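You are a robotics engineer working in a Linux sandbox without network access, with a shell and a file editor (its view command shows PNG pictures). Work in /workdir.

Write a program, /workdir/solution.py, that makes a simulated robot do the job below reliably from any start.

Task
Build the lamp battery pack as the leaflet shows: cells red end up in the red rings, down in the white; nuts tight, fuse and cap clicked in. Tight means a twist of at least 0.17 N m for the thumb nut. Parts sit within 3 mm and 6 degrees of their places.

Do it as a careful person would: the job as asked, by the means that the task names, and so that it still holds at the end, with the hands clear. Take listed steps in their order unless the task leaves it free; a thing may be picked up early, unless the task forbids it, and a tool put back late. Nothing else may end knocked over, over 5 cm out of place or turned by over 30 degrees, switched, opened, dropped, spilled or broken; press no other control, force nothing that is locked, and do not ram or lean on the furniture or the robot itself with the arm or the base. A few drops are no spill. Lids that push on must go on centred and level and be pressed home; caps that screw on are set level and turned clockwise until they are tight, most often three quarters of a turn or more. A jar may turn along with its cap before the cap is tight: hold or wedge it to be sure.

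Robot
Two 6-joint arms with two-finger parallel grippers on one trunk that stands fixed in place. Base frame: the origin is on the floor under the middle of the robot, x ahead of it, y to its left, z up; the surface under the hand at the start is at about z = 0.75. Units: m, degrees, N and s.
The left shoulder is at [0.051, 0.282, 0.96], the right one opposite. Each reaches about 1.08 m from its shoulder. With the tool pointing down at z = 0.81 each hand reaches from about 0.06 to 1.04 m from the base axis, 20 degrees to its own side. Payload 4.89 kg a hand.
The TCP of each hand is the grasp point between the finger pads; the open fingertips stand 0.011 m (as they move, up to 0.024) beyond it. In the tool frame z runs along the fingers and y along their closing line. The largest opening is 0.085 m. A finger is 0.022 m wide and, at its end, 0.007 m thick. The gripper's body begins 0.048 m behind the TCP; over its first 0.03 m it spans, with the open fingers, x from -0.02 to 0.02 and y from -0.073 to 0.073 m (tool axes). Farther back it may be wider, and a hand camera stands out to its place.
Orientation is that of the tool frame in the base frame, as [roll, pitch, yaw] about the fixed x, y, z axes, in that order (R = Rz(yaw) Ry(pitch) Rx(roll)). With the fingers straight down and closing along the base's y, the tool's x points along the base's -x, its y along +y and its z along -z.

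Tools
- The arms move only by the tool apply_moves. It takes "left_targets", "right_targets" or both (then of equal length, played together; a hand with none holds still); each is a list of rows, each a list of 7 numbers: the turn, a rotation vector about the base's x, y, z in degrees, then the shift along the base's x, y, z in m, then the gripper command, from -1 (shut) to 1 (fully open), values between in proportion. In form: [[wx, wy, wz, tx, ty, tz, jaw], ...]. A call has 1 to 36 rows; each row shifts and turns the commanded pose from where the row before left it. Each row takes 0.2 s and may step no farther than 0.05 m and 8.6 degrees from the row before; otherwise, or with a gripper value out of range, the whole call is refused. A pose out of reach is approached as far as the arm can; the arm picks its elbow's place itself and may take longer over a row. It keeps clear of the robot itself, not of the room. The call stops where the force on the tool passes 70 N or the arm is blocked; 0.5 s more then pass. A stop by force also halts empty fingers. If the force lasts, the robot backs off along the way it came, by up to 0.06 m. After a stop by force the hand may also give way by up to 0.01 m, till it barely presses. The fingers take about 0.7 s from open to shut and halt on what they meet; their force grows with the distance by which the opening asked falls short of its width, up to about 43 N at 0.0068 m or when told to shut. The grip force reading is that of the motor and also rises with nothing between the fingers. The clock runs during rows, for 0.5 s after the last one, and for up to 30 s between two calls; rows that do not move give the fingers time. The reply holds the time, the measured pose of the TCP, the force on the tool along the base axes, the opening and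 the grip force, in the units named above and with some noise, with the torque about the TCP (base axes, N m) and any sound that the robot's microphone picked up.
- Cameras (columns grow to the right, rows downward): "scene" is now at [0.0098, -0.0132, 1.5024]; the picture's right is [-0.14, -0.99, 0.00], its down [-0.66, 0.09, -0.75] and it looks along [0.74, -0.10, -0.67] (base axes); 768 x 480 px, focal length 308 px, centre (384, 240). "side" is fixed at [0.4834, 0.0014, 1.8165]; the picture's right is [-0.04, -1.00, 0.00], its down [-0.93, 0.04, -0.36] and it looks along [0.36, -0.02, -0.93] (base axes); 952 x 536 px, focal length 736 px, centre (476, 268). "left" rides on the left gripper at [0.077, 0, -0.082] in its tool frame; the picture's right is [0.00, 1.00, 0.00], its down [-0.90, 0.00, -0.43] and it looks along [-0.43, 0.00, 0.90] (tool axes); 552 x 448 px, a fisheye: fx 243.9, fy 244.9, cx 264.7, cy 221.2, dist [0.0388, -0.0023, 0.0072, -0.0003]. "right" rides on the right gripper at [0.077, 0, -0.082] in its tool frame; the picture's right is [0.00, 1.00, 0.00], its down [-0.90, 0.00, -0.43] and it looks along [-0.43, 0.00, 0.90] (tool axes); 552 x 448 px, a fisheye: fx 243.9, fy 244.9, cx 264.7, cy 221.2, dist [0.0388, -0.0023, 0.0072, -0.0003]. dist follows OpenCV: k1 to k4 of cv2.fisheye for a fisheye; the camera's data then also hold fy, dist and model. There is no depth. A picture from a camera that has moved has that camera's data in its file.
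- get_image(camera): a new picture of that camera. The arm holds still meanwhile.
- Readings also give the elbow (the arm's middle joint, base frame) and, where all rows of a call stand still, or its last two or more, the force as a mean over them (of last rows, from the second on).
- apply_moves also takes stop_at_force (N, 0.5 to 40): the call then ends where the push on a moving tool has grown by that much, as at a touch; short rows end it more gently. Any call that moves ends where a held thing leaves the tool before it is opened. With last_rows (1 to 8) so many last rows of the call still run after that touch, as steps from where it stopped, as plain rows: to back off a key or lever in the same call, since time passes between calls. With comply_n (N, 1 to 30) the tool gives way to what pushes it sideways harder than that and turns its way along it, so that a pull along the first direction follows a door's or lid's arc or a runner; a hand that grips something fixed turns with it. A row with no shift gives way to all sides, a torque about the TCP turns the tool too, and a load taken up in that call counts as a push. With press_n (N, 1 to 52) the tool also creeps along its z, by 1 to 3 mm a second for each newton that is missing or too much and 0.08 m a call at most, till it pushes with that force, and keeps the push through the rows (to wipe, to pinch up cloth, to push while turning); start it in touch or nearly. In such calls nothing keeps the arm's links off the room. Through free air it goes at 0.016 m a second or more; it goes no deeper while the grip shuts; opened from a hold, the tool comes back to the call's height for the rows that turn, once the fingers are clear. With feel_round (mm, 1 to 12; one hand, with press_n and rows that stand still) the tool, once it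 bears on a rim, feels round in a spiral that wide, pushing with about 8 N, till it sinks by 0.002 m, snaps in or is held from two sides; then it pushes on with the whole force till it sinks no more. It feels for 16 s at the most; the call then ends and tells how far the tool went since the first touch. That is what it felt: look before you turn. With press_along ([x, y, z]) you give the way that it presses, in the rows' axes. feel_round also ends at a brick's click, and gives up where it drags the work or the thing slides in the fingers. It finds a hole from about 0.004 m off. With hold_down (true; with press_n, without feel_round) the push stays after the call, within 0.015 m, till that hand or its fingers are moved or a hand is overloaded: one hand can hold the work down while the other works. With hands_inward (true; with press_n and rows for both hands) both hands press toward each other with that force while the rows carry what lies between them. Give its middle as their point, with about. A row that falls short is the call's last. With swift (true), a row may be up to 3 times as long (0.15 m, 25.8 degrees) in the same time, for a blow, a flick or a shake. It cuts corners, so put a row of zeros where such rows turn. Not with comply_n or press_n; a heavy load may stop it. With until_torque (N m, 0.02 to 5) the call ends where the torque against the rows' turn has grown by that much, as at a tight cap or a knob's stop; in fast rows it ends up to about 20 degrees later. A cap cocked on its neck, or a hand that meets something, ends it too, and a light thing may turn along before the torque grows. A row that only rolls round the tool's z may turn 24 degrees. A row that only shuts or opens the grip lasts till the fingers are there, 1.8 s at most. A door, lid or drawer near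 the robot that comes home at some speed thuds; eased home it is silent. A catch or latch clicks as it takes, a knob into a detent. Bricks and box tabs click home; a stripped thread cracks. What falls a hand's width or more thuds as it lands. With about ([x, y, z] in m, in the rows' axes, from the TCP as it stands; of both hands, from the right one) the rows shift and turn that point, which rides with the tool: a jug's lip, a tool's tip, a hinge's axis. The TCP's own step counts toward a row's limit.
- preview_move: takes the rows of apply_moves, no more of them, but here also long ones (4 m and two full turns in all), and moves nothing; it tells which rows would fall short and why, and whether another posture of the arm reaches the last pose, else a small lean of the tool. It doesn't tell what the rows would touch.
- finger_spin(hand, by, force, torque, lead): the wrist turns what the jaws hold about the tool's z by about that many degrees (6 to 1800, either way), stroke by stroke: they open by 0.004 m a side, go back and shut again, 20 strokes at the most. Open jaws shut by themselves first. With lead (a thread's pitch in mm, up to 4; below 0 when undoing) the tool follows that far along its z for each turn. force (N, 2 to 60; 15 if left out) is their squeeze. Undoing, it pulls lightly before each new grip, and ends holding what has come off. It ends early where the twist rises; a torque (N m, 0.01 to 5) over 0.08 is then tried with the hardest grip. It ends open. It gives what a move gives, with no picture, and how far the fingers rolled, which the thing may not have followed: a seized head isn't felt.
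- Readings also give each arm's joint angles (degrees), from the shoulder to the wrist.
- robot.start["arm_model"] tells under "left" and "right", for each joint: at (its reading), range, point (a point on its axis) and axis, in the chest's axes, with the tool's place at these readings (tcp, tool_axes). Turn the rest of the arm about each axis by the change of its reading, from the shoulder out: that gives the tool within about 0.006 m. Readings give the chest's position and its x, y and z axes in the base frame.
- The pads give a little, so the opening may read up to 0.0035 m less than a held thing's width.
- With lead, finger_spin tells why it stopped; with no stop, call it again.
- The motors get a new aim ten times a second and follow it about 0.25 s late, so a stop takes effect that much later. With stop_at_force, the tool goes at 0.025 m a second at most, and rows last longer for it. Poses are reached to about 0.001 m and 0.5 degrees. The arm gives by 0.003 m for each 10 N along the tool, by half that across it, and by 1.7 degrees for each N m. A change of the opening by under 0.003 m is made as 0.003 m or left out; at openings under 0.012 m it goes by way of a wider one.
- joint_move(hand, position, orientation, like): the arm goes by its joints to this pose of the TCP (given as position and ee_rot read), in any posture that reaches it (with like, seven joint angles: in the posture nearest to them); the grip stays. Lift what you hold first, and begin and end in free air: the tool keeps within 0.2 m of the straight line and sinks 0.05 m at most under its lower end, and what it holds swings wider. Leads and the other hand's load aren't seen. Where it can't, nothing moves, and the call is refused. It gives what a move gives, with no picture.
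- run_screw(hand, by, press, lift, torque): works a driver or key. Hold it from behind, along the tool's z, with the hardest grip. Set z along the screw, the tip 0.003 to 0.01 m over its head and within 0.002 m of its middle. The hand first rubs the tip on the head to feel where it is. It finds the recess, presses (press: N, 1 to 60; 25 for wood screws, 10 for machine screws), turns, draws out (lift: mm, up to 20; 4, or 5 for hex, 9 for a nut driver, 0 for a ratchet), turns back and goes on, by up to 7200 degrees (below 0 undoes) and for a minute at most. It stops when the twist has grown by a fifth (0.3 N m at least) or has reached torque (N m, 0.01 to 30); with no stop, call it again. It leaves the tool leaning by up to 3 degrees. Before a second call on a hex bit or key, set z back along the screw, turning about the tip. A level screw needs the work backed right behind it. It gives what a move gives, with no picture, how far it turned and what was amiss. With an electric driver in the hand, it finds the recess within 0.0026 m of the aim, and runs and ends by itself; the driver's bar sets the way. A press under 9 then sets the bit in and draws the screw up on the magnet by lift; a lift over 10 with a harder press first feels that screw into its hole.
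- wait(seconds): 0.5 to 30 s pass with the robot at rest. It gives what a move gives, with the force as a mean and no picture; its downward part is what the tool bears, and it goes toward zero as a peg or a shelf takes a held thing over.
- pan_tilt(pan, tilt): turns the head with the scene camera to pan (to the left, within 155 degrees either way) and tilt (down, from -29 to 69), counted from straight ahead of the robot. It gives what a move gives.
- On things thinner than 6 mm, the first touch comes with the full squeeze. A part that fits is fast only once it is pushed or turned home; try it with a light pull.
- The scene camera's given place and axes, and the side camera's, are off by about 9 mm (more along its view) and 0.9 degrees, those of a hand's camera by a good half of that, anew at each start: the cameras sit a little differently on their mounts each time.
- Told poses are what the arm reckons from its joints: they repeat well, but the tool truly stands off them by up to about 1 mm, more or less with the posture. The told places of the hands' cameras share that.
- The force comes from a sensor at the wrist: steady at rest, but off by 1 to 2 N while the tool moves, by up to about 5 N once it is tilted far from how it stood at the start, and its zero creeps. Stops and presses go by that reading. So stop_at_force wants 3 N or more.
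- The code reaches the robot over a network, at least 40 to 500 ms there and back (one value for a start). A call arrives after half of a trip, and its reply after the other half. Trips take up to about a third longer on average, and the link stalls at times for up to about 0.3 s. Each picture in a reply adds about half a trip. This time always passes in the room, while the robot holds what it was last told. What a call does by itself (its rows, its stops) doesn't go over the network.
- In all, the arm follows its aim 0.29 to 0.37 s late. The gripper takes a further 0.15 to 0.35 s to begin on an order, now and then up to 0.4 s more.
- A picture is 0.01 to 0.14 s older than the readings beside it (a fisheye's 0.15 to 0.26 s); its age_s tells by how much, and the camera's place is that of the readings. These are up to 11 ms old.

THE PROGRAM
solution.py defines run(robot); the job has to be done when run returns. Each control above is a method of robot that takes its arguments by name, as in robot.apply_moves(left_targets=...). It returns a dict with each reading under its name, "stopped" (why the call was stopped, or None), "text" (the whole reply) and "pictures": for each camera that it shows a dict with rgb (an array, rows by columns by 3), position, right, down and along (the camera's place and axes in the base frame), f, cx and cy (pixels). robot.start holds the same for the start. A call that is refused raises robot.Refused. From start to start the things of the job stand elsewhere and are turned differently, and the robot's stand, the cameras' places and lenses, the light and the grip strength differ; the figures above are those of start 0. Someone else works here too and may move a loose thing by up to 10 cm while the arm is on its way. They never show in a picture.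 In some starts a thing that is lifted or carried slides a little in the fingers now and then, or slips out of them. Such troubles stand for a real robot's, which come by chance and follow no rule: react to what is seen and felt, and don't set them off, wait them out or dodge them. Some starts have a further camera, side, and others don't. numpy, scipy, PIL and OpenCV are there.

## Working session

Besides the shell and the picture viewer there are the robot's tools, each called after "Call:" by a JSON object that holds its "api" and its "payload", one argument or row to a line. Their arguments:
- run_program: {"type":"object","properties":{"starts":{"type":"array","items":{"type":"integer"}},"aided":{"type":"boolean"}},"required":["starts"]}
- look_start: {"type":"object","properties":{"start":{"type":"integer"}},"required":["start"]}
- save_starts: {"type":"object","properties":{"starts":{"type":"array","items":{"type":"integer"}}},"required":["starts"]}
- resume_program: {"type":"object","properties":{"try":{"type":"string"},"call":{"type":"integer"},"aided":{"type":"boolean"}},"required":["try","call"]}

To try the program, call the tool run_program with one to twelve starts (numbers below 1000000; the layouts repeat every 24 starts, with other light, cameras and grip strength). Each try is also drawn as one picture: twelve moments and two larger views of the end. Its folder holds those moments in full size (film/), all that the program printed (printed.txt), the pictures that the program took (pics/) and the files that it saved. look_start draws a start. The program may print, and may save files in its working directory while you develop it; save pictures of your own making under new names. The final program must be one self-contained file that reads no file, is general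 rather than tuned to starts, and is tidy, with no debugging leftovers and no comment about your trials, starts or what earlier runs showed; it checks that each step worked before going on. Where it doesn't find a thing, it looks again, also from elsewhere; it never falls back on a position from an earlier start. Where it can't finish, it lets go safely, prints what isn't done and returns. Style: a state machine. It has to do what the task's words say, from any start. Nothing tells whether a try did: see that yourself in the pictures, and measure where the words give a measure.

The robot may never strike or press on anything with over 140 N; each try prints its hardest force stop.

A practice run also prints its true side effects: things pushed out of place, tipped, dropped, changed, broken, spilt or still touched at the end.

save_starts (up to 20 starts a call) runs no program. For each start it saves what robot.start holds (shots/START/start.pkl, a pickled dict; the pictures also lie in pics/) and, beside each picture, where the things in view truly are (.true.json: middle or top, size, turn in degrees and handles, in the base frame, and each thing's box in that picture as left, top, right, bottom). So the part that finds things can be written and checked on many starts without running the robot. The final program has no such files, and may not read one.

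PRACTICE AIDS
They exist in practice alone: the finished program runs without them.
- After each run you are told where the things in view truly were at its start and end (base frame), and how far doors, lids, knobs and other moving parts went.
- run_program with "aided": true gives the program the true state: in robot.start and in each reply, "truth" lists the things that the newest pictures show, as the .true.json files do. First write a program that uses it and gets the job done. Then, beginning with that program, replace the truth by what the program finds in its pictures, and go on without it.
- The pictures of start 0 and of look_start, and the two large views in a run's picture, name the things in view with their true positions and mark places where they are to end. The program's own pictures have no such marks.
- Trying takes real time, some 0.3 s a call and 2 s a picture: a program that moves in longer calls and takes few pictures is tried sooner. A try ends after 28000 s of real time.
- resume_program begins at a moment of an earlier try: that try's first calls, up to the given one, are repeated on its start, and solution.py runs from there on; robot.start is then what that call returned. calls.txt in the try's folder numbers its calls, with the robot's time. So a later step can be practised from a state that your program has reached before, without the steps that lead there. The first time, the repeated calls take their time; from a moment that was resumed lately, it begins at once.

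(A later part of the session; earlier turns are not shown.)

```bash
cd /workdir; cat src/20_kit.py; cat src/60_plan.py
```

```text
# --------------------------------------------------------------------------- the kit
# The jig's frame lies in the middle of the holder's top face: x across the holder,
# y along it towards the circuit board's slot, z up. Shapes are given in millimetres.

TABLE_HEIGHT = 0.75
TABLE_LEVEL, BOARD_LEVEL = -38 * MM, -26 * MM
RINGS = [(x, y, "red" if y in (36, -12) else "white") for x in (21, -21) for y in (36, 12, -12, -36)]
STUDS = (60, -60)
CHIPS = [((5, 15), (8, 17), "black"), ((-7, -1.5), (10.5, 15.5), "black"), ((-18, -12), (5, 19), "steel")]

FIXTURES = [
    box((-434, 400), 1220, (-80, -38)),                         # table
    box(330, 820, (-38, -26)),                                  # board
    box((440, 600), 3000, (-700, 1500)),                        # wall
    box(109, 114, (-26, -18)), box(50, 216, (-26, -18)),        # holder's rails
    box((-2, 92), (168, 352), (-26, -8)),                       # cell tray
    box((-121, -59), (192, 208), (-26, -10)),                   # circuit board's stand
    box((-104.5, -75.5), (281.5, 298.5), (-26, -12)),           # fuse's stand
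    box((-103.5, -76.5), (346.5, 373.5), (-26, -12)),           # cap's stand
    box((-115, -65), (-280, -160), (-26, -16)),                 # contact plate's stand
    *(rod(5, (-26, -16), at=(x, -325)) for x in (-70, -120))]   # nut pegs

UPRIGHT, INVERTED, LYING, SIDEWAYS = np.eye(3), turn(EX, 180), turn(EX, 90), turn(EY, 90)
QUARTER_ROLLS = [turn(EY, angle) for angle in (90, 180, 270)]
HALF_TURNS, ALL_TURNS = ([turn(EZ, yaw) for yaw in range(0, 360, step)] for step in (180, 15))


@dataclass(eq=False)
class Kind:
    """A sort of part. It is known by its first solid; z is up as it is fitted."""
    name: str
    solids: list
    count: int = 1
    symmetry: list = ()     # the rotations that leave it as it is
    handles: list = ()      # the solids by which it is pinched, across their own y
    rests: tuple = ()       # the attitudes in which it may be put down
    attitudes: tuple = (UPRIGHT, LYING)     # those in which it may be found
    lookalikes: list = ()   # the turns about its first solid that leave it looking much the same
    marks: list = ()        # faint markings that tell its top from its bottom
    wide: bool = False      # it covers the pack, is held from above and is not looked for upside down

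    def __post_init__(self):
        self.main = self.solids[0]
        self.handles = self.handles or [self.main]
        self.radius = max(np.linalg.norm(np.abs(s.T[:3, 3]) + s.half) for s in self.solids)
        self.spacing = np.clip(self.radius / 15, 1.5 * MM, 4 * MM)
        self.skin = np.concatenate([s.skin(max(6 * MM, self.radius / 10)) for s in self.solids])


HOLDER = Kind("holder", [
    box(76.4, 184, (-14, 0)), box(82, 190, (-26, -14)),
    *(rod(24.2, (0, 0.02), paint, (x, y)) for x, y, paint in RINGS),
    *(rod(19.2, (0, 0.04), "black", (x, y)) for x, y, _ in RINGS),
    box(49, (78.8, 81.2), (0, 0.04), "black"), box(15, (-81.6, -78.4), (0, 0.04), "black"),
    *(rod(6, (0, 79), at=(0, y)) for y in STUDS)])
LEAFLET = Kind("leaflet", [
    box((0, 0.2), 420, (5, 302), "white").turned(EY, 30),
    box((0.2, 20), 420, (5, 302)).turned(EY, 30)])
CELL = Kind("cell", [
    rod(18, (-32, 20.2), "teal"), rod(18, (20.2, 31.2), "red"),
    rod(7.4, (31.2, 32.5), "steel"), rod(14.6, (-32.5, -32), "steel")],
    count=8, symmetry=ALL_TURNS, handles=[rod(18, (-32, 31))], rests=(UPRIGHT, INVERTED, LYING), lookalikes=[INVERTED])
CIRCUIT = Kind("circuit board", [box(48, 1.6, 56, "green")],
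               symmetry=HALF_TURNS, rests=(turn(EZ, -90) @ LYING,), handles=[box(48, 1.6, 56), box(1.6, 48, 56).turned(EZ, 90)],
               lookalikes=QUARTER_ROLLS, marks=[box(x, (0.8, 0.9), z, paint).turned(EZ, yaw) for yaw in (0, 180) for x, z, paint in CHIPS])
FUSE = Kind("fuse", [
    box(19, 6, 15, "gold"), *(box(x, 2.4, (-15.5, -7.5), "steel") for x in ((2, 7), (-7, -2)))],
    symmetry=HALF_TURNS, rests=(LYING,), attitudes=(UPRIGHT, LYING, SIDEWAYS), lookalikes=QUARTER_ROLLS,
    handles=[box(6, 19, 15).turned(EZ, 90), box(14, (-15.5, 7.5), 2.4).turned(EX, 90)])
PLATE = Kind("contact plate", [
    box(14, 28, (0, 12), "knob"), box(66, 138, (-3, 0), "white"), *(rod(7.4, (0, 0.02), "black", (0, y)) for y in STUDS)],
    symmetry=HALF_TURNS, rests=(UPRIGHT,), attitudes=(UPRIGHT, turn(EY, 55), turn(EY, -55)), wide=True,
    handles=[box(28, 14, (0, 12)).turned(EZ, 90), box(14, 28, (0, 12))])
COVER = Kind("cover", [
    box(82, 190, 80, "orange"), rod(25, (40, 56), "black"), *(rod(7, (40, 40.02), "black", (0, y)) for y in STUDS)],
    symmetry=HALF_TURNS, rests=(UPRIGHT,), attitudes=(UPRIGHT,), wide=True, lookalikes=QUARTER_ROLLS,
    handles=[rod(25, (40, 56)).turned(EZ, yaw) for yaw in range(0, 180, 15)])
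NUT = Kind("thumb nut", [rod(23.5, 12.4, "gold"), rod(20, 13, "gold"), rod(7.6, 13.04, "black")],
           count=2, symmetry=ALL_TURNS + [R @ INVERTED for R in ALL_TURNS], rests=(UPRIGHT, LYING),
           handles=[rod(23.5, 12.4), box(14, 13, 14).turned(EX, 90)])
CAP = Kind("socket cap", [rod(22, (-4.5, 2.8), "red"), rod(18, (-4, 4.5), "red"), rod(11, (-11, -4), "red")],
           symmetry=ALL_TURNS, rests=(INVERTED, turn(EX, 53)), lookalikes=[INVERTED])
KINDS = (COVER, PLATE, CELL, CIRCUIT, CAP, FUSE, NUT)
SNAPPING = (FUSE, CAP)
TALLEST = 82 * MM   # the level that no loose part and no stud rises above


@dataclass(eq=False)
class Part:
    kind: Kind
    T: np.ndarray
    sided: bool = False     # its top is told from its bottom even if they look alike

    @property
    def position(self):
        return self.T[:3, 3]

    @property
    def axis(self):
        return self.T[:3, 2]

    def solids(self):
        return [s.moved(self.T) for s in self.kind.solids]

    def skin(self):
        return transform(self.T, self.kind.skin)

    def equivalents(self):
        """All the poses that put the part where it is."""
        T = self.T
        if self.kind.main.round:
            across = unit(cross(EZ, self.axis) if abs(self.axis[2]) < 0.99 else cross(self.axis, EX))
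            T = pose(self.position, np.stack([cross(across, self.axis), across, self.axis], 1))
        return [T @ pose(rotation=R) for R in self.kind.symmetry if R[2, 2] > 0 or not self.sided]

    def nearest(self, T):
        """Of all the poses that put the part where it is, the one that is turned least from T."""
        return max(self.equivalents(), key=lambda S: np.trace(S[:3, :3].T @ T[:3, :3]))

    def levelled(self):
        """The nearest pose in which the part stands or lies flat."""
        R = self.T[:3, :3]
        ups = [EZ, -EZ] + ([unit(R[2] * (1, 1, 0))] if self.kind.main.round else [EX, -EX, EY, -EY])
        return pose(self.position, swing(R @ max(ups, key=lambda up: R[2] @ up), EZ) @ R)

    @property
    def lean(self):
        return mismatch(self.T, self.levelled())[1]


class Seat:
    """A part's place in the pack, given in millimetres from the holder's origin."""

    def __init__(self, kind, place, lead, rim, rise, engaged=3, short=0, attitude=UPRIGHT):
        self.kind, self.home = kind, pose(np.array(place) * MM, attitude)
        self.lead = lead * MM       # how far above home the part meets its hole
        self.rim = rim * MM         # the level that the fingertips have to stay above
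        self.rise = rise * MM       # how far above home the part is clear of its neighbours
        self.engaged = engaged * MM     # how near home it has to come to count as being in
        self.short = short * MM     # how far above home it is let go, to sink or be screwed down
        self.part = None
        self.fast = kind not in (*SNAPPING, NUT)

    @property
    def done(self):
        return self.part is not None and self.fast


def leaflet_steps():
    """The seats, step by step as the leaflet has them."""
    cells = [[Seat(CELL, (x, y, 12.5), 20, 0, 70, engaged=14, attitude=attitude) for x, y, paint in RINGS if paint == colour]
             for colour, attitude in (("red", UPRIGHT), ("white", INVERTED))]
    return [*cells,
            [Seat(CIRCUIT, (0, 80, 8), 20, 0, 38, engaged=13, short=4)],
            [Seat(FUSE, (0, -80, 7.5), 8, -3, 25, engaged=7)],
            [Seat(PLATE, (0, 0, 48), 34, 45, 50)],
            [Seat(COVER, (0, 0, 26), 16, 0, 105)],
            [Seat(NUT, (0, y, 72.5), 13, 66, 42, engaged=9, short=6) for y in STUDS],
            [Seat(CAP, (0, 0, 87), 7, 82, 31, engaged=5)]]


# --------------------------------------------------------------------------- planning

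TIP_MARGIN, STEEPEST_TILT = 1.2 * MM, 62
HOVER = 0.045
PARTED = 0.016        # the width that the fingertips are set to for sliding a broad thing
EDGE_INSET = 6 * MM   # how far the middle of an overhanging part stays back from the edge


class Holds:
    """All the ways to pinch a kind of part: the tool's poses in the part's frame, and what each costs."""

    def __init__(self, kind):
        tilts = np.arange(-45, 31, 7.5) if kind.wide else np.arange(-180, 180, 7.5)
        batches = [self.batch(kind, handle, tilt) for handle in kind.handles for tilt in tilts]
        self.rotations, self.widths, self.corners = (np.array([b[k] for b in batches]) for k in range(3))
        self.places, self.costs = (np.concatenate([b[k] for b in batches]) for k in (3, 4))
        self.turn = np.repeat(np.arange(len(batches)), [len(b[4]) for b in batches])
        self.family = 1000 * self.turn + np.round(self.places[:, 2] / min(6 * MM, kind.radius / 6)).astype(int)

    @staticmethod
    def batch(kind, handle, tilt):
        """The holds with one orientation of the tool, the pads shifted over the handle."""
        R, span, width = tool_rotation(0, tilt), 0 if handle.round else handle.half[0], 2 * handle.half[1]
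        step = max(0.6 * MM, handle.half[2] / 22)
        across, along = (np.arange(step / 2 - h, h + 1e-9, step) if h else np.zeros(1) for h in (span, handle.half[2]))
        x, _, z = (np.array([(u, 0, v) for u in across for v in along]) @ R).T
        xs = np.arange(-(n := int((x.max() + PAD_HALF_WIDTH) / (1.5 * MM))), n + 1) * 1.5 * MM
        zs = np.arange(z.min(), z.max() + 0.012, step)
        beside, behind = xs[:, None] - x, zs[:, None] - z
        within_x, within_z = 1.0 * (np.abs(beside) < PAD_HALF_WIDTH), 1.0 * ((behind > 0) & (behind < 0.036))
        count = within_x @ within_z.T + 1e-9
        contact = count * step if handle.round else np.sqrt(2 * count) * step
        off_centre, depth = np.abs((beside * within_x) @ within_z.T) / count, within_x @ (behind * within_z).T / count
        cost = 3 * ramp(contact, 0.02, 0) + 4 * ramp(contact, 0.008, 0.004) + 60 * off_centre + 50 * np.abs(depth - 0.01)
        i, j = np.nonzero(contact > 3.5 * MM)
        R, reach = handle.T[:3, :3] @ R, fingertip_reach(width)
        places = handle.T[:3, 3] + np.outer(xs[i], R[:, 0]) + np.outer(zs[j] - reach, R[:, 2])
        corners = np.array([(a * PAD_HALF_WIDTH, b * (width / 2 + 0.012), reach) for a in (1, -1) for b in (1, -1)]) @ R.T
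        floor = handle.bounds[0][2] + TIP_MARGIN if kind.wide else -1
        free = places[:, 2] + corners[:, 2].min() > floor
        return R, width, corners, places[free], cost[i, j][free]

    def costs_at(self, T, floor, tilt_weight):
        """What each hold costs for a part at pose T; infinite where the fingers would meet the floor."""
        up = T[2, :3]
        tilts = np.degrees(np.arccos(np.clip(-self.rotations[:, :, 2] @ up, -1, 1)))
        costs = np.where(tilts < STEEPEST_TILT, tilt_weight * (tilts / 45) ** 2, np.inf)[self.turn]
        lowest = T[2, 3] + self.places @ up + (self.corners @ up).min(1)[self.turn]
        return np.where(lowest > floor + TIP_MARGIN, costs, np.inf)


holds_of = functools.cache(Holds)


@dataclass
class Site:
    """Poses of a part that serve equally, the level of the floor round them and the lift that they call for."""
    poses: list
    floor: float
    rise: float = HOVER

    def by_attitude(self):
        groups = {}
        for T in self.poses:
            groups.setdefault(tuple(np.round(T[2, :3] * 4).astype(int)), []).append(T)
        return groups.values()


@dataclass
class Transfer:
    """One hand takes a part from its start to its goal, a seat or a resting place."""
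    cost: float
    hand: Hand
    part: Part
    start: np.ndarray
    goal: np.ndarray
    hold: np.ndarray    # the tool's pose in the part's frame
    width: float
    slides: bool = False    # the part is not pinched but slid along the ground

    @property
    def opening(self):
        return opening_for(self.width)


def opening_for(width):
    """The opening with which the fingers go round a thing of this width."""
    return max(width + 0.01, 0.014) if width else 0.0


def fingertips_at(point, yaw, tilt, width):
    """The tool's pose with the fingertips, opened for this width, at a point."""
    R = tool_rotation(yaw, tilt)
    return pose(point - fingertip_reach(opening_for(width)) * R[:, 2], R)


def differ(A, B):
    """Whether a move from one pose to the other is worth making."""
    distance, angle = mismatch(A, B)
    return distance > 0.015 or angle > 12


def stance(hand, tools, width, solids, rise=HOVER):
    """The cost and the index of the best of some tool poses for a pinch; the cost is infinite if none will do."""
    ranked, best = [], (np.inf, None)
    for k, T in enumerate(tools):
        q = hand.joints(T)
        if q is not None and hand.joints(shifted(T, rise * EZ - 4 * MM * hand.homeward(T[:3, 3]))) is not None:
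            ranked.append((0.4 * (q[5] / 170) ** 2 + 0.3 * ramp(q[2], 35, 12), k))
    for cost, k in sorted(ranked):
        if cost >= best[0]:
            break
        room = hand.room(tools[k], opening_for(width), solids)
        if room >= 0 and (room := min(room, hand.room(tools[k], width, solids))) >= 0:
            best = min(best, (cost + 0.6 * ramp(room, 4 * MM, 0), k))
    return best


class Planner:
    """Finds transfers among the given obstacles. Chance varies its choices after a setback."""

    def __init__(self, hands, obstacles, chance=0.0, seed=0):
        self.hands, self.obstacles, self.chance = hands, obstacles, chance
        self.random = np.random.default_rng(seed)

    def transfer(self, part, start, goal):
        """The cheapest transfer between two sites, or None."""
        holds, solids = holds_of(part.kind), self.obstacles(part)
        whims = self.chance * self.random.random(len(holds.rotations))[holds.turn]
        options, best = [], None
        for starts in start.by_attitude():
            picking = holds.costs + whims + holds.costs_at(starts[0], start.floor, 0.4)
            for goals in goal.by_attitude() if np.isfinite(picking).any() else ():
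                costs = picking + holds.costs_at(goals[0], goal.floor, 1.0)
                usable = np.flatnonzero(np.isfinite(costs))
                usable = usable[np.argsort(costs[usable])]
                firsts = usable[np.unique(holds.family[usable], return_index=True)[1]]
                options += [(costs[k], k, starts, goals) for k in firsts]
        for cost, k, starts, goals in sorted(options, key=lambda option: option[0]):
            hold, width = pose(holds.places[k], holds.rotations[holds.turn[k]]), holds.widths[holds.turn[k]]
            for hand in self.hands:
                total, chosen = cost, []
                for poses, rise in ((starts, start.rise), (goals, goal.rise)):
                    if total < (best.cost - 0.05 if best else np.inf):
                        extra, index = stance(hand, [T @ hold for T in poses], width, solids, rise)
                        total += extra
                        chosen += [poses[index]] if index is not None else []
                if len(chosen) == 2 and (best is None or total < best.cost):
                    best = Transfer(total, hand, part, *chosen, hold, width)
        return best

    def origin(self, part):
        """The site where a part lies."""
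        gap = gaps_below(part, self.obstacles(part)).max()
        return Site(part.equivalents(), part.skin()[:, 2].min() - (gap if abs(gap) > 2 * MM else 0))

    def resting_places(self, part):
        """Sites on the free table in front of the board, one for each attitude in which the part rests.

        The circuit board is laid over the board's edge instead, where it can be pinched aslant.
        """
        kind, edge, solids = part.kind, FIXTURES[1].bounds[0][0], self.obstacles(part)[2:]
        middle = np.mean([hand.shoulder for hand in self.hands], 0)[1]
        rows = [(edge - max(0.075, kind.radius + 0.02) - x, TABLE_LEVEL) for x in (0, 0.04)]
        rows, turns = ([(edge + EDGE_INSET, BOARD_LEVEL)], [UPRIGHT]) if kind is CIRCUIT else (rows, ALL_TURNS)

        def merit(spot):
            whim = 0.02 * self.chance * self.random.random()
            return clearance(spot[None], solids, 0.07 + kind.radius) - 0.05 * abs(spot[1] - middle) + 0.02 * spot[0] + whim

        spot = max((np.array([x, middle + y, z]) for x, z in rows for y in np.arange(-0.2, 0.21, 0.04)), key=merit)
        for attitude in kind.rests:
            place = spot - EZ * (kind.skin @ attitude[2]).min()
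            yield Site([pose(place, R @ attitude) for R in turns], TABLE_LEVEL)

    def widened(self, part, site):
        """A site together with all that the part's symmetry adds to it."""
        poses = {}
        for T in site.poses:
            poses.update({np.round(S[:3, :3] + 2, 2).tobytes(): S for S in Part(part.kind, T, part.sided).equivalents()})
        return Site(list(poses.values()), site.floor)

    def direct(self, part, goal):
        return self.transfer(part, self.origin(part), goal)

    def roundabout(self, part, goal):
        """The first leg of the cheapest way to a goal that leads over a resting place, or None."""
        origin, legs = self.origin(part), []
        for rest in self.resting_places(part):
            anyhow = self.widened(part, rest)
            second = self.transfer(part, anyhow, goal)
            if second:
                first, toll = self.transfer(part, origin, self.widened(part, Site([second.start], rest.floor))), 0
                if first is None and np.linalg.norm((part.position - rest.poses[0][:3, 3])[:2]) > 0.03:
                    first, toll = self.transfer(part, origin, anyhow), 3
                if first and differ(first.start, first.goal):
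                    first.cost += second.cost + toll + 1.5 * (first.goal[2, 2] < -0.9)
                    legs.append(first)
        return min(legs, key=lambda leg: leg.cost, default=None)

    def aside(self, part):
        """A transfer to a resting place, or None."""
        legs = [self.direct(part, self.widened(part, rest)) for rest in self.resting_places(part)]
        return min(filter(None, legs), key=lambda leg: leg.cost, default=None)

    def slide(self, part, end, tools, width):
        """A transfer along the ground with the fingertips in one of the tool poses; None where the way is not free."""
        solids, opening = self.obstacles(part), opening_for(width)
        tightest = min(0, clearance(part.skin() + MM * EZ, solids)) - MM
        path = [shifted(T, MM * EZ) for T in [part.T] + between(part.T, end, 8 * MM)]
        if tightest > -3.5 * MM and all(clearance(transform(T, part.kind.skin), solids) >= tightest for T in path):
            for hold, hand in itertools.product(inverse(part.T) @ tools, self.hands):
                if all(stance(hand, [T @ hold], opening, solids)[1] is not None for T in path):
                    return Transfer(0, hand, part, part.T, end, hold, width, slides=True)
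        return None

    def push(self, part, ways):
        """A push from behind along the first of the ways that is free, or None.

        Only the narrow sides of the fingertips catch the thin circuit board; parted, they keep it straight.
        """
        skin, thin = part.skin(), part.kind is CIRCUIT
        width, stances = (PARTED, [(0, 0), (180, 0)]) if thin else (0.0, [(yaw, tilt) for tilt in (0, 20) for yaw in (0, 180, 90, 270)])
        for way in ways:
            behind = part.position + unit(way) * (((skin - part.position) @ unit(way)).min() - PAD_HALF_WIDTH - 3 * MM)
            tools = [fingertips_at(np.r_[behind[:2], skin[:, 2].min() + (1 + tilt / 5) * MM], heading(way) + yaw, tilt, width)
                     for yaw, tilt in stances]
            if transfer := self.slide(part, shifted(part.T, way), tools, width):
                return transfer
        return None

    def off_the_board(self, part):
        """A push over the wooden board's front edge onto the free table, or None."""
        depth = part.position[0] - FIXTURES[1].bounds[0][0] + part.kind.radius + 0.01
        ways = (depth * np.array([-1, slant, 0]) for slant in sorted(np.linspace(-1.5, 1.5, 13), key=abs))
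        dropped = part.skin() + (TABLE_LEVEL - BOARD_LEVEL) * EZ
        return self.push(part, (way for way in ways if clearance(dropped + way, self.obstacles(part)[2:]) > 0.015))

    def over_the_edge(self, part, goal):
        """A drag, fingertips on top, that leaves the flat circuit board's top end over the table's edge; or None."""
        table, R = FIXTURES[0], turn(EZ, 180 - heading(part.axis)) @ part.T[:3, :3]
        tools = [fingertips_at(part.position + (-ahead * MM, 0, MM), heading(part.axis) + yaw, 0, PARTED)
                 for ahead in (0, 4, 8) for yaw in (0, 180, 90, 270)]
        for aside in sorted(np.arange(-0.3, 0.31, 0.02), key=abs):
            end = pose((table.bounds[0][0] + EDGE_INSET, part.position[1] + aside, part.position[2]), R)
            site = Site(Part(part.kind, end).equivalents(), table.bounds[0][2])
            if differ(end, part.T) and abs(end[1, 3]) < table.half[1] - 0.04 and self.transfer(part, site, goal) \
                    and (transfer := self.slide(part, end, tools, PARTED)):
                return transfer
        return None

    def into_the_open(self, part):
        """A push to a place with more room round it, or None."""
        skin, solids = part.skin(), self.obstacles(part)[2:]

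        def merit(way):
            off_edge = np.abs(np.abs(part.position + way)[:2] - FIXTURES[1].half[:2]).min() - part.kind.radius
            whim = 0.01 * self.chance * self.random.random()
            return min(clearance(skin + way, solids, 0.04), 0.03 + off_edge) - 0.1 * (np.linalg.norm(way) + way[0]) + whim

        ways = [level(yaw) * length for yaw in range(0, 360, 30) for length in (0.025, 0.05, 0.08)]
        return self.push(part, sorted(ways, key=merit, reverse=True))
```

```bash
cd /workdir; sed -n '149,330p' runs/026_start31/dev.log | grep -v -E "^\s+[0-9]+ look" | cut -c1-200 | grep -v -E "rows[0-9]{2} " | head -130
```

```text
   PLAN socket cap left [-90.4 360.   -7.2] -> [ 1.   0.9 86.8] seat cost 5.8 tilts [8, 8] camera 165 hold [ 4.6  0.  21.7]
== approach at call 665 t1892
      fit socket cap met 0.96 [-89.3 360.2  -7.6] moved [ 1.1  0.2 -0.4] [-0.1 -0.1 -0. ] err [0.9 0.2 0.2] truetilt 0 yaw -90.0
      fit socket cap met 0.95 [-89.8 360.3  -7.2] moved [-0.4  0.   0.4] [-0.1 -0.8  0. ] err [0.5 0.2 0.6] truetilt 0 yaw -90.0
== grasp at call 669 t1903
  670 t1905 l rows2  [-84.2 360.3  59.7] F [-0.5 -0.3  1.3] w32.4  ['stops so far: 4, the hardest at 70 N']
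      fit socket cap met 0.84 [-90.4 360.4  -6.3] moved [-1.1  0.2  1.3] [ 0.  -2.3  0. ] err [-0.1  0.4  1.4] truetilt 0 yaw -90.0
      fit socket cap met 0.83 [-89.4 360.3  -7.4] moved [-0.   0.1  0.2] [-0.  -0.3  0. ] err [0.9 0.3 0.4] truetilt 0 yaw -90.0
  673 t1910 l rows2  [-85.  359.7  14. ] F [-0.9  0.2  1.2] w32.4  ['stops so far: 4, the hardest at 70 N']
  674 t1911 l rows1  [-84.9 359.6  14.1] F [-0.9  0.4  2.2] w22.0  ['stops so far: 4, the hardest at 70 N']
  675 t1913 l rows6  [-85.2 359.7  49.2] F [-0.5  0.   1.2] w22.0  ['stops so far: 4, the hardest at 70 N']
== carry at call 675 t1913
      track socket cap met 0.66 [-90.5 360.1  29.5] moved [-0.8  0.2  1.8] [ 0.1 -0.5 -0. ] err [-0.2 -0.9  2.2] truetilt 0 yaw -90.0
!! SETBACK the socket cap has left the left hand
== recover at call 677 t1916
  678 t1917 l rows3  [-74.  344.9 139.7] F [-1.2 -0.1  1.5] w0.0  ['stops so far: 4, the hardest at 70 N']
== choose at call 678 t1917
== search at call 678 t1917
   missing []
== choose at call 688 t1938
   PLAN socket cap left [-45.4 358.3 -14.6] -> [ 1.   0.9 86.8] seat cost 5.5 tilts [0, 0] camera 165 hold [ 0.   0.  20.4]
== approach at call 688 t1938
  690 t1950 l rows1  [-45.6 358.   61.1] F [-0.9  0.2  1.8] w31.6  ['stops so far: 4, the hardest at 70 N']
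      fit socket cap met 0.70 [-44.9 358.6 -15. ] moved [0.5 0.3 0. ] [ 0.  -0.1 -0. ] err [ 0.3 -1.4 -2.2] truetilt 48 yaw -144.0
      fit socket cap met 0.78 [-45.1 358.6 -15.1] moved [ 0.3  0.3 -0.5] [-1.6 -9.3  0. ] err [ 0.7 -1.5 -2.3] truetilt 48 yaw -144.0
      fit socket cap met 0.74 [-44.8 358.7 -15.3] moved [ 0.3  0.1 -0.2] [-3.7 -1.9 -0.6] err [ 1.1 -1.6 -2.5] truetilt 48 yaw -144.0
      fit socket cap met 0.87 [-44.1 358.5 -15.8] moved [ 0.9 -0.1 -0.9] [-0.3 -0.  -0. ] err [ 1.1 -1.5 -3.1] truetilt 48 yaw -144.0
== grasp at call 693 t1955
  694 t1957 l rows2  [-44.6 358.7  50.1] F [-0.7  0.2  1.6] w31.6  ['stops so far: 4, the hardest at 70 N']
      fit socket cap met 0.63 [-43.8 358.2 -15. ] moved [ 1.1 -0.4 -0.1] [-0.9 -0.3 -0. ] err [ 1.4 -1.8 -2.3] truetilt 48 yaw -144.0
      fit socket cap met 0.64 [-45.  358.5 -14.2] moved [-0.  -0.1  0.8] [-0. -0. -0.] err [ 0.2 -1.5 -1.4] truetilt 48 yaw -144.0
  697 t1963 l rows1  [-44.6 358.   12. ] F [-2.9 -1.6 14.3] w12.4  ['stops so far: 4, the hardest at 70 N']
  698 t1964 l rows1  [-44.6 357.9  12. ] F [-1.   0.   1.3] w32.0  ['stops so far: 4, the hardest at 70 N']
!! SETBACK the fingers missed the socket cap
== recover at call 698 t1964
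  699 t1967 l rows6  [-44.4 358.7  46.3] F [-1.   0.4  1.7] w32.0  ['stops so far: 4, the hardest at 70 N']
  700 t1968 l rows2  [-45.2 357.9  51.6] F [-0.6  0.4  1.3] w32.0  ['stops so far: 4, the hardest at 70 N']
== choose at call 700 t1968
== search at call 700 t1968
   missing []
== choose at call 711 t1992
   PLAN socket cap left [-45.4 362.3 -15.1] -> [ 1.   0.9 86.8] seat cost 6.1 tilts [7, 7] camera -90 hold [-4.6  0.  21.7]
== approach at call 711 t1992
      fit socket cap met 0.68 [-44.6 362.5 -15.1] moved [ 0.7  0.2 -0.1] [-0. -0.  0.] err [ 0.6 -1.5 -2.4] truetilt 48 yaw -146.0
      fit socket cap met 0.76 [-44.7 362.5 -15.5] moved [ 0.7  0.2 -0.4] [ -5.7 -12.5   0. ] err [ 1.2 -1.8 -2.6] truetilt 48 yaw -146.0
      fit socket cap met 0.74 [-44.6 362.5 -15.4] moved [0.1 0.  0.1] [ 2.8 -2.7  0.9] err [ 1.5 -1.6 -2.5] truetilt 48 yaw -146.0
      fit socket cap met 0.83 [-43.6 362.4 -16.4] moved [ 1.  -0.2 -1.2] [-0.5 -0.  -0. ] err [ 1.6 -1.7 -3.6] truetilt 48 yaw -146.0
== grasp at call 715 t2008
  716 t2010 l rows2  [-48.9 362.1  51.7] F [-0.1  0.3  1.7] w32.4  ['stops so far: 4, the hardest at 70 N']
      fit socket cap met 0.72 [-43.5 362.3 -15.7] moved [ 1.1 -0.2 -0.5] [-0.7 -0.2 -0. ] err [ 1.7 -1.7 -2.9] truetilt 48 yaw -146.0
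      fit socket cap met 0.65 [-44.5 362.4 -14.6] moved [ 0.1 -0.1  0.5] [-0.1 -0.  -0. ] err [ 0.7 -1.6 -1.9] truetilt 48 yaw -146.0
  719 t2015 l rows2  [-49.3 362.3   6.3] F [-0.6  0.8  0.9] w32.4  ['stops so far: 4, the hardest at 70 N']
  720 t2017 l rows1  [-47.8 362.   11.9] F [ 0.5 -1.  10.9] w13.6  ['stops so far: 4, the hardest at 70 N']
  721 t2019 l rows1  [-47.9 361.5  12.4] F [-1.2  1.   1.4] w32.4  ['stops so far: 4, the hardest at 70 N']
!! SETBACK the fingers missed the socket cap
== recover at call 721 t2019
  722 t2021 l rows6  [-49.4 362.3  47. ] F [-0.7  0.8  1. ] w32.4  ['stops so far: 4, the hardest at 70 N']
  723 t2023 l rows2  [-47.6 361.3  52.4] F [-0.6  0.8  0.6] w32.4  ['stops so far: 4, the hardest at 70 N']
== choose at call 723 t2023
== search at call 723 t2023
   missing []
== choose at call 734 t2047
   PLAN socket cap left [-44.2 357.3 -14.3] -> [-240.   -30.5  -26.6] rest cost 10.0 tilts [23, 15] camera 60 hold [18.8  0.   7. ]
== approach at call 734 t2047
      fit socket cap met 0.86 [-44.  356.9 -14.7] moved [ 0.2 -0.5  0.7] [-0.3  0.  -1.6] err [ 0.1 -0.9  0.5] truetilt 90 yaw 178.0
      fit socket cap met 0.98 [-43.9 357.4 -14.5] moved [ 0.2  0.1 -0.1] [-7.3  0.1 -4. ] err [ 0.3 -0.3  0.3] truetilt 90 yaw 178.0
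      fit socket cap met 0.98 [-43.9 357.4 -14.5] moved [0. 0. 0.] [-0.  -0.  -0.1] err [ 0.3 -0.3  0.3] truetilt 90 yaw 178.0
      fit socket cap met 0.98 [-44.  356.6 -14.3] moved [-0.  -0.3  0.4] [-1.1  0.   0.2] err [ 0.1 -1.2  0.9] truetilt 90 yaw 178.0
== grasp at call 738 t2061
  739 t2063 l rows2  [-44.6 349.8  49.7] F [0.8 1.4 2.3] w31.6  ['stops so far: 4, the hardest at 70 N']
      fit socket cap met 0.93 [-43.8 357.8 -14.4] moved [0.2 0.9 0.3] [-0.1  0.   0.1] err [0.3 0.1 0.8] truetilt 90 yaw 178.0
      fit socket cap met 0.83 [-43.9 357.1 -14.2] moved [0.1 0.2 0.5] [-0.4  0.  -0.2] err [ 0.3 -0.7  1. ] truetilt 90 yaw 178.0
  742 t2068 l rows2  [-44.3 349.9   5.3] F [0.2 0.9 2.3] w31.6  ['stops so far: 4, the hardest at 70 N']
  743 t2070 l rows1  [-44.3 349.9   5.4] F [0.2 0.8 2.4] w21.2  ['stops so far: 4, the hardest at 70 N']
  744 t2072 l rows6  [-44.3 350.1  40.2] F [0.5 0.7 1.9] w21.2  ['stops so far: 4, the hardest at 70 N']
== carry at call 744 t2072
      track socket cap met 0.90 [-44.5 357.1  20. ] moved [-0.4 -0.2 -0.6] [-0.1  0.   0. ] err [ 0.6 -0.6  1.2] truetilt 90 yaw 178.0
!! SETBACK the socket cap has left the left hand
== recover at call 747 t2084
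  748 t2086 l rows3  [-243.9  -36.   120.2] F [-0.1  0.6  1.3] w0.0  ['stops so far: 4, the hardest at 70 N']
== choose at call 748 t2086
== search at call 748 t2086
   missing []
== choose at call 759 t2117
   PLAN socket cap right [-219.3  127.9  -25.7] -> [ 1.   0.9 86.8] seat cost 5.6 tilts [7, 8] camera 90 hold [-4.6  0.  21.7]
== approach at call 759 t2117
      fit socket cap met 0.94 [-218.6  127.8  -26.3] moved [ 0.7 -0.1  0.7] [-0.  0.  0.] err [-1.4 -1.1 -1.6] truetilt 48 yaw 151.0
      fit socket cap met 0.90 [-218.5  127.9  -26.3] moved [0.1 0.2 0. ] [-0.1 -0.2  0. ] err [-1.3 -1.  -1.6] truetilt 48 yaw 151.0
== grasp at call 763 t2130
  764 t2131 r rows2  [-223.2  126.    41.1] F [-0.8  0.1  0. ] w32.4  ['stops so far: 4, the hardest at 70 N']
      fit socket cap met 0.82 [-218.5  128.1  -26.4] moved [ 0.   0.3 -0.1] [ 0.3 -0.6  0. ] err [-1.3 -0.8 -1.7] truetilt 48 yaw 151.0
      fit socket cap met 0.88 [-218.7  127.9  -25.9] moved [-0.1  0.1  0.5] [-0. -0.  0.] err [-1.5 -1.  -1.1] truetilt 48 yaw 151.0
  767 t2136 r rows2  [-222.1  124.9   -3.1] F [-0.5  0.5  0. ] w32.4  ['stops so far: 4, the hardest at 70 N']
  768 t2138 r rows1  [-222.1  125.1   -3.2] F [-0.3  0.8 -0.1] w21.6  ['stops so far: 4, the hardest at 70 N']
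  769 t2140 r rows6  [-222.4  125.1   31.1] F [-0.4  0.8 -0.3] w21.6  ['stops so far: 4, the hardest at 70 N']
== carry at call 769 t2140
      track socket cap met 0.82 [-218.7  127.5    7.5] moved [-0.1  0.3 -0.9] [ 0.1 -0.1  0. ] err [-0.5 -1.3 -1.7] truetilt 49 yaw 151.0
!! SETBACK the socket cap has left the right hand
== recover at call 771 t2144
  772 t2145 r rows3  [-182.   111.8  141.8] F [-0.7  0.2  0. ] w0.0  ['stops so far: 4, the hardest at 70 N']
== choose at call 772 t2145
== search at call 772 t2145
```

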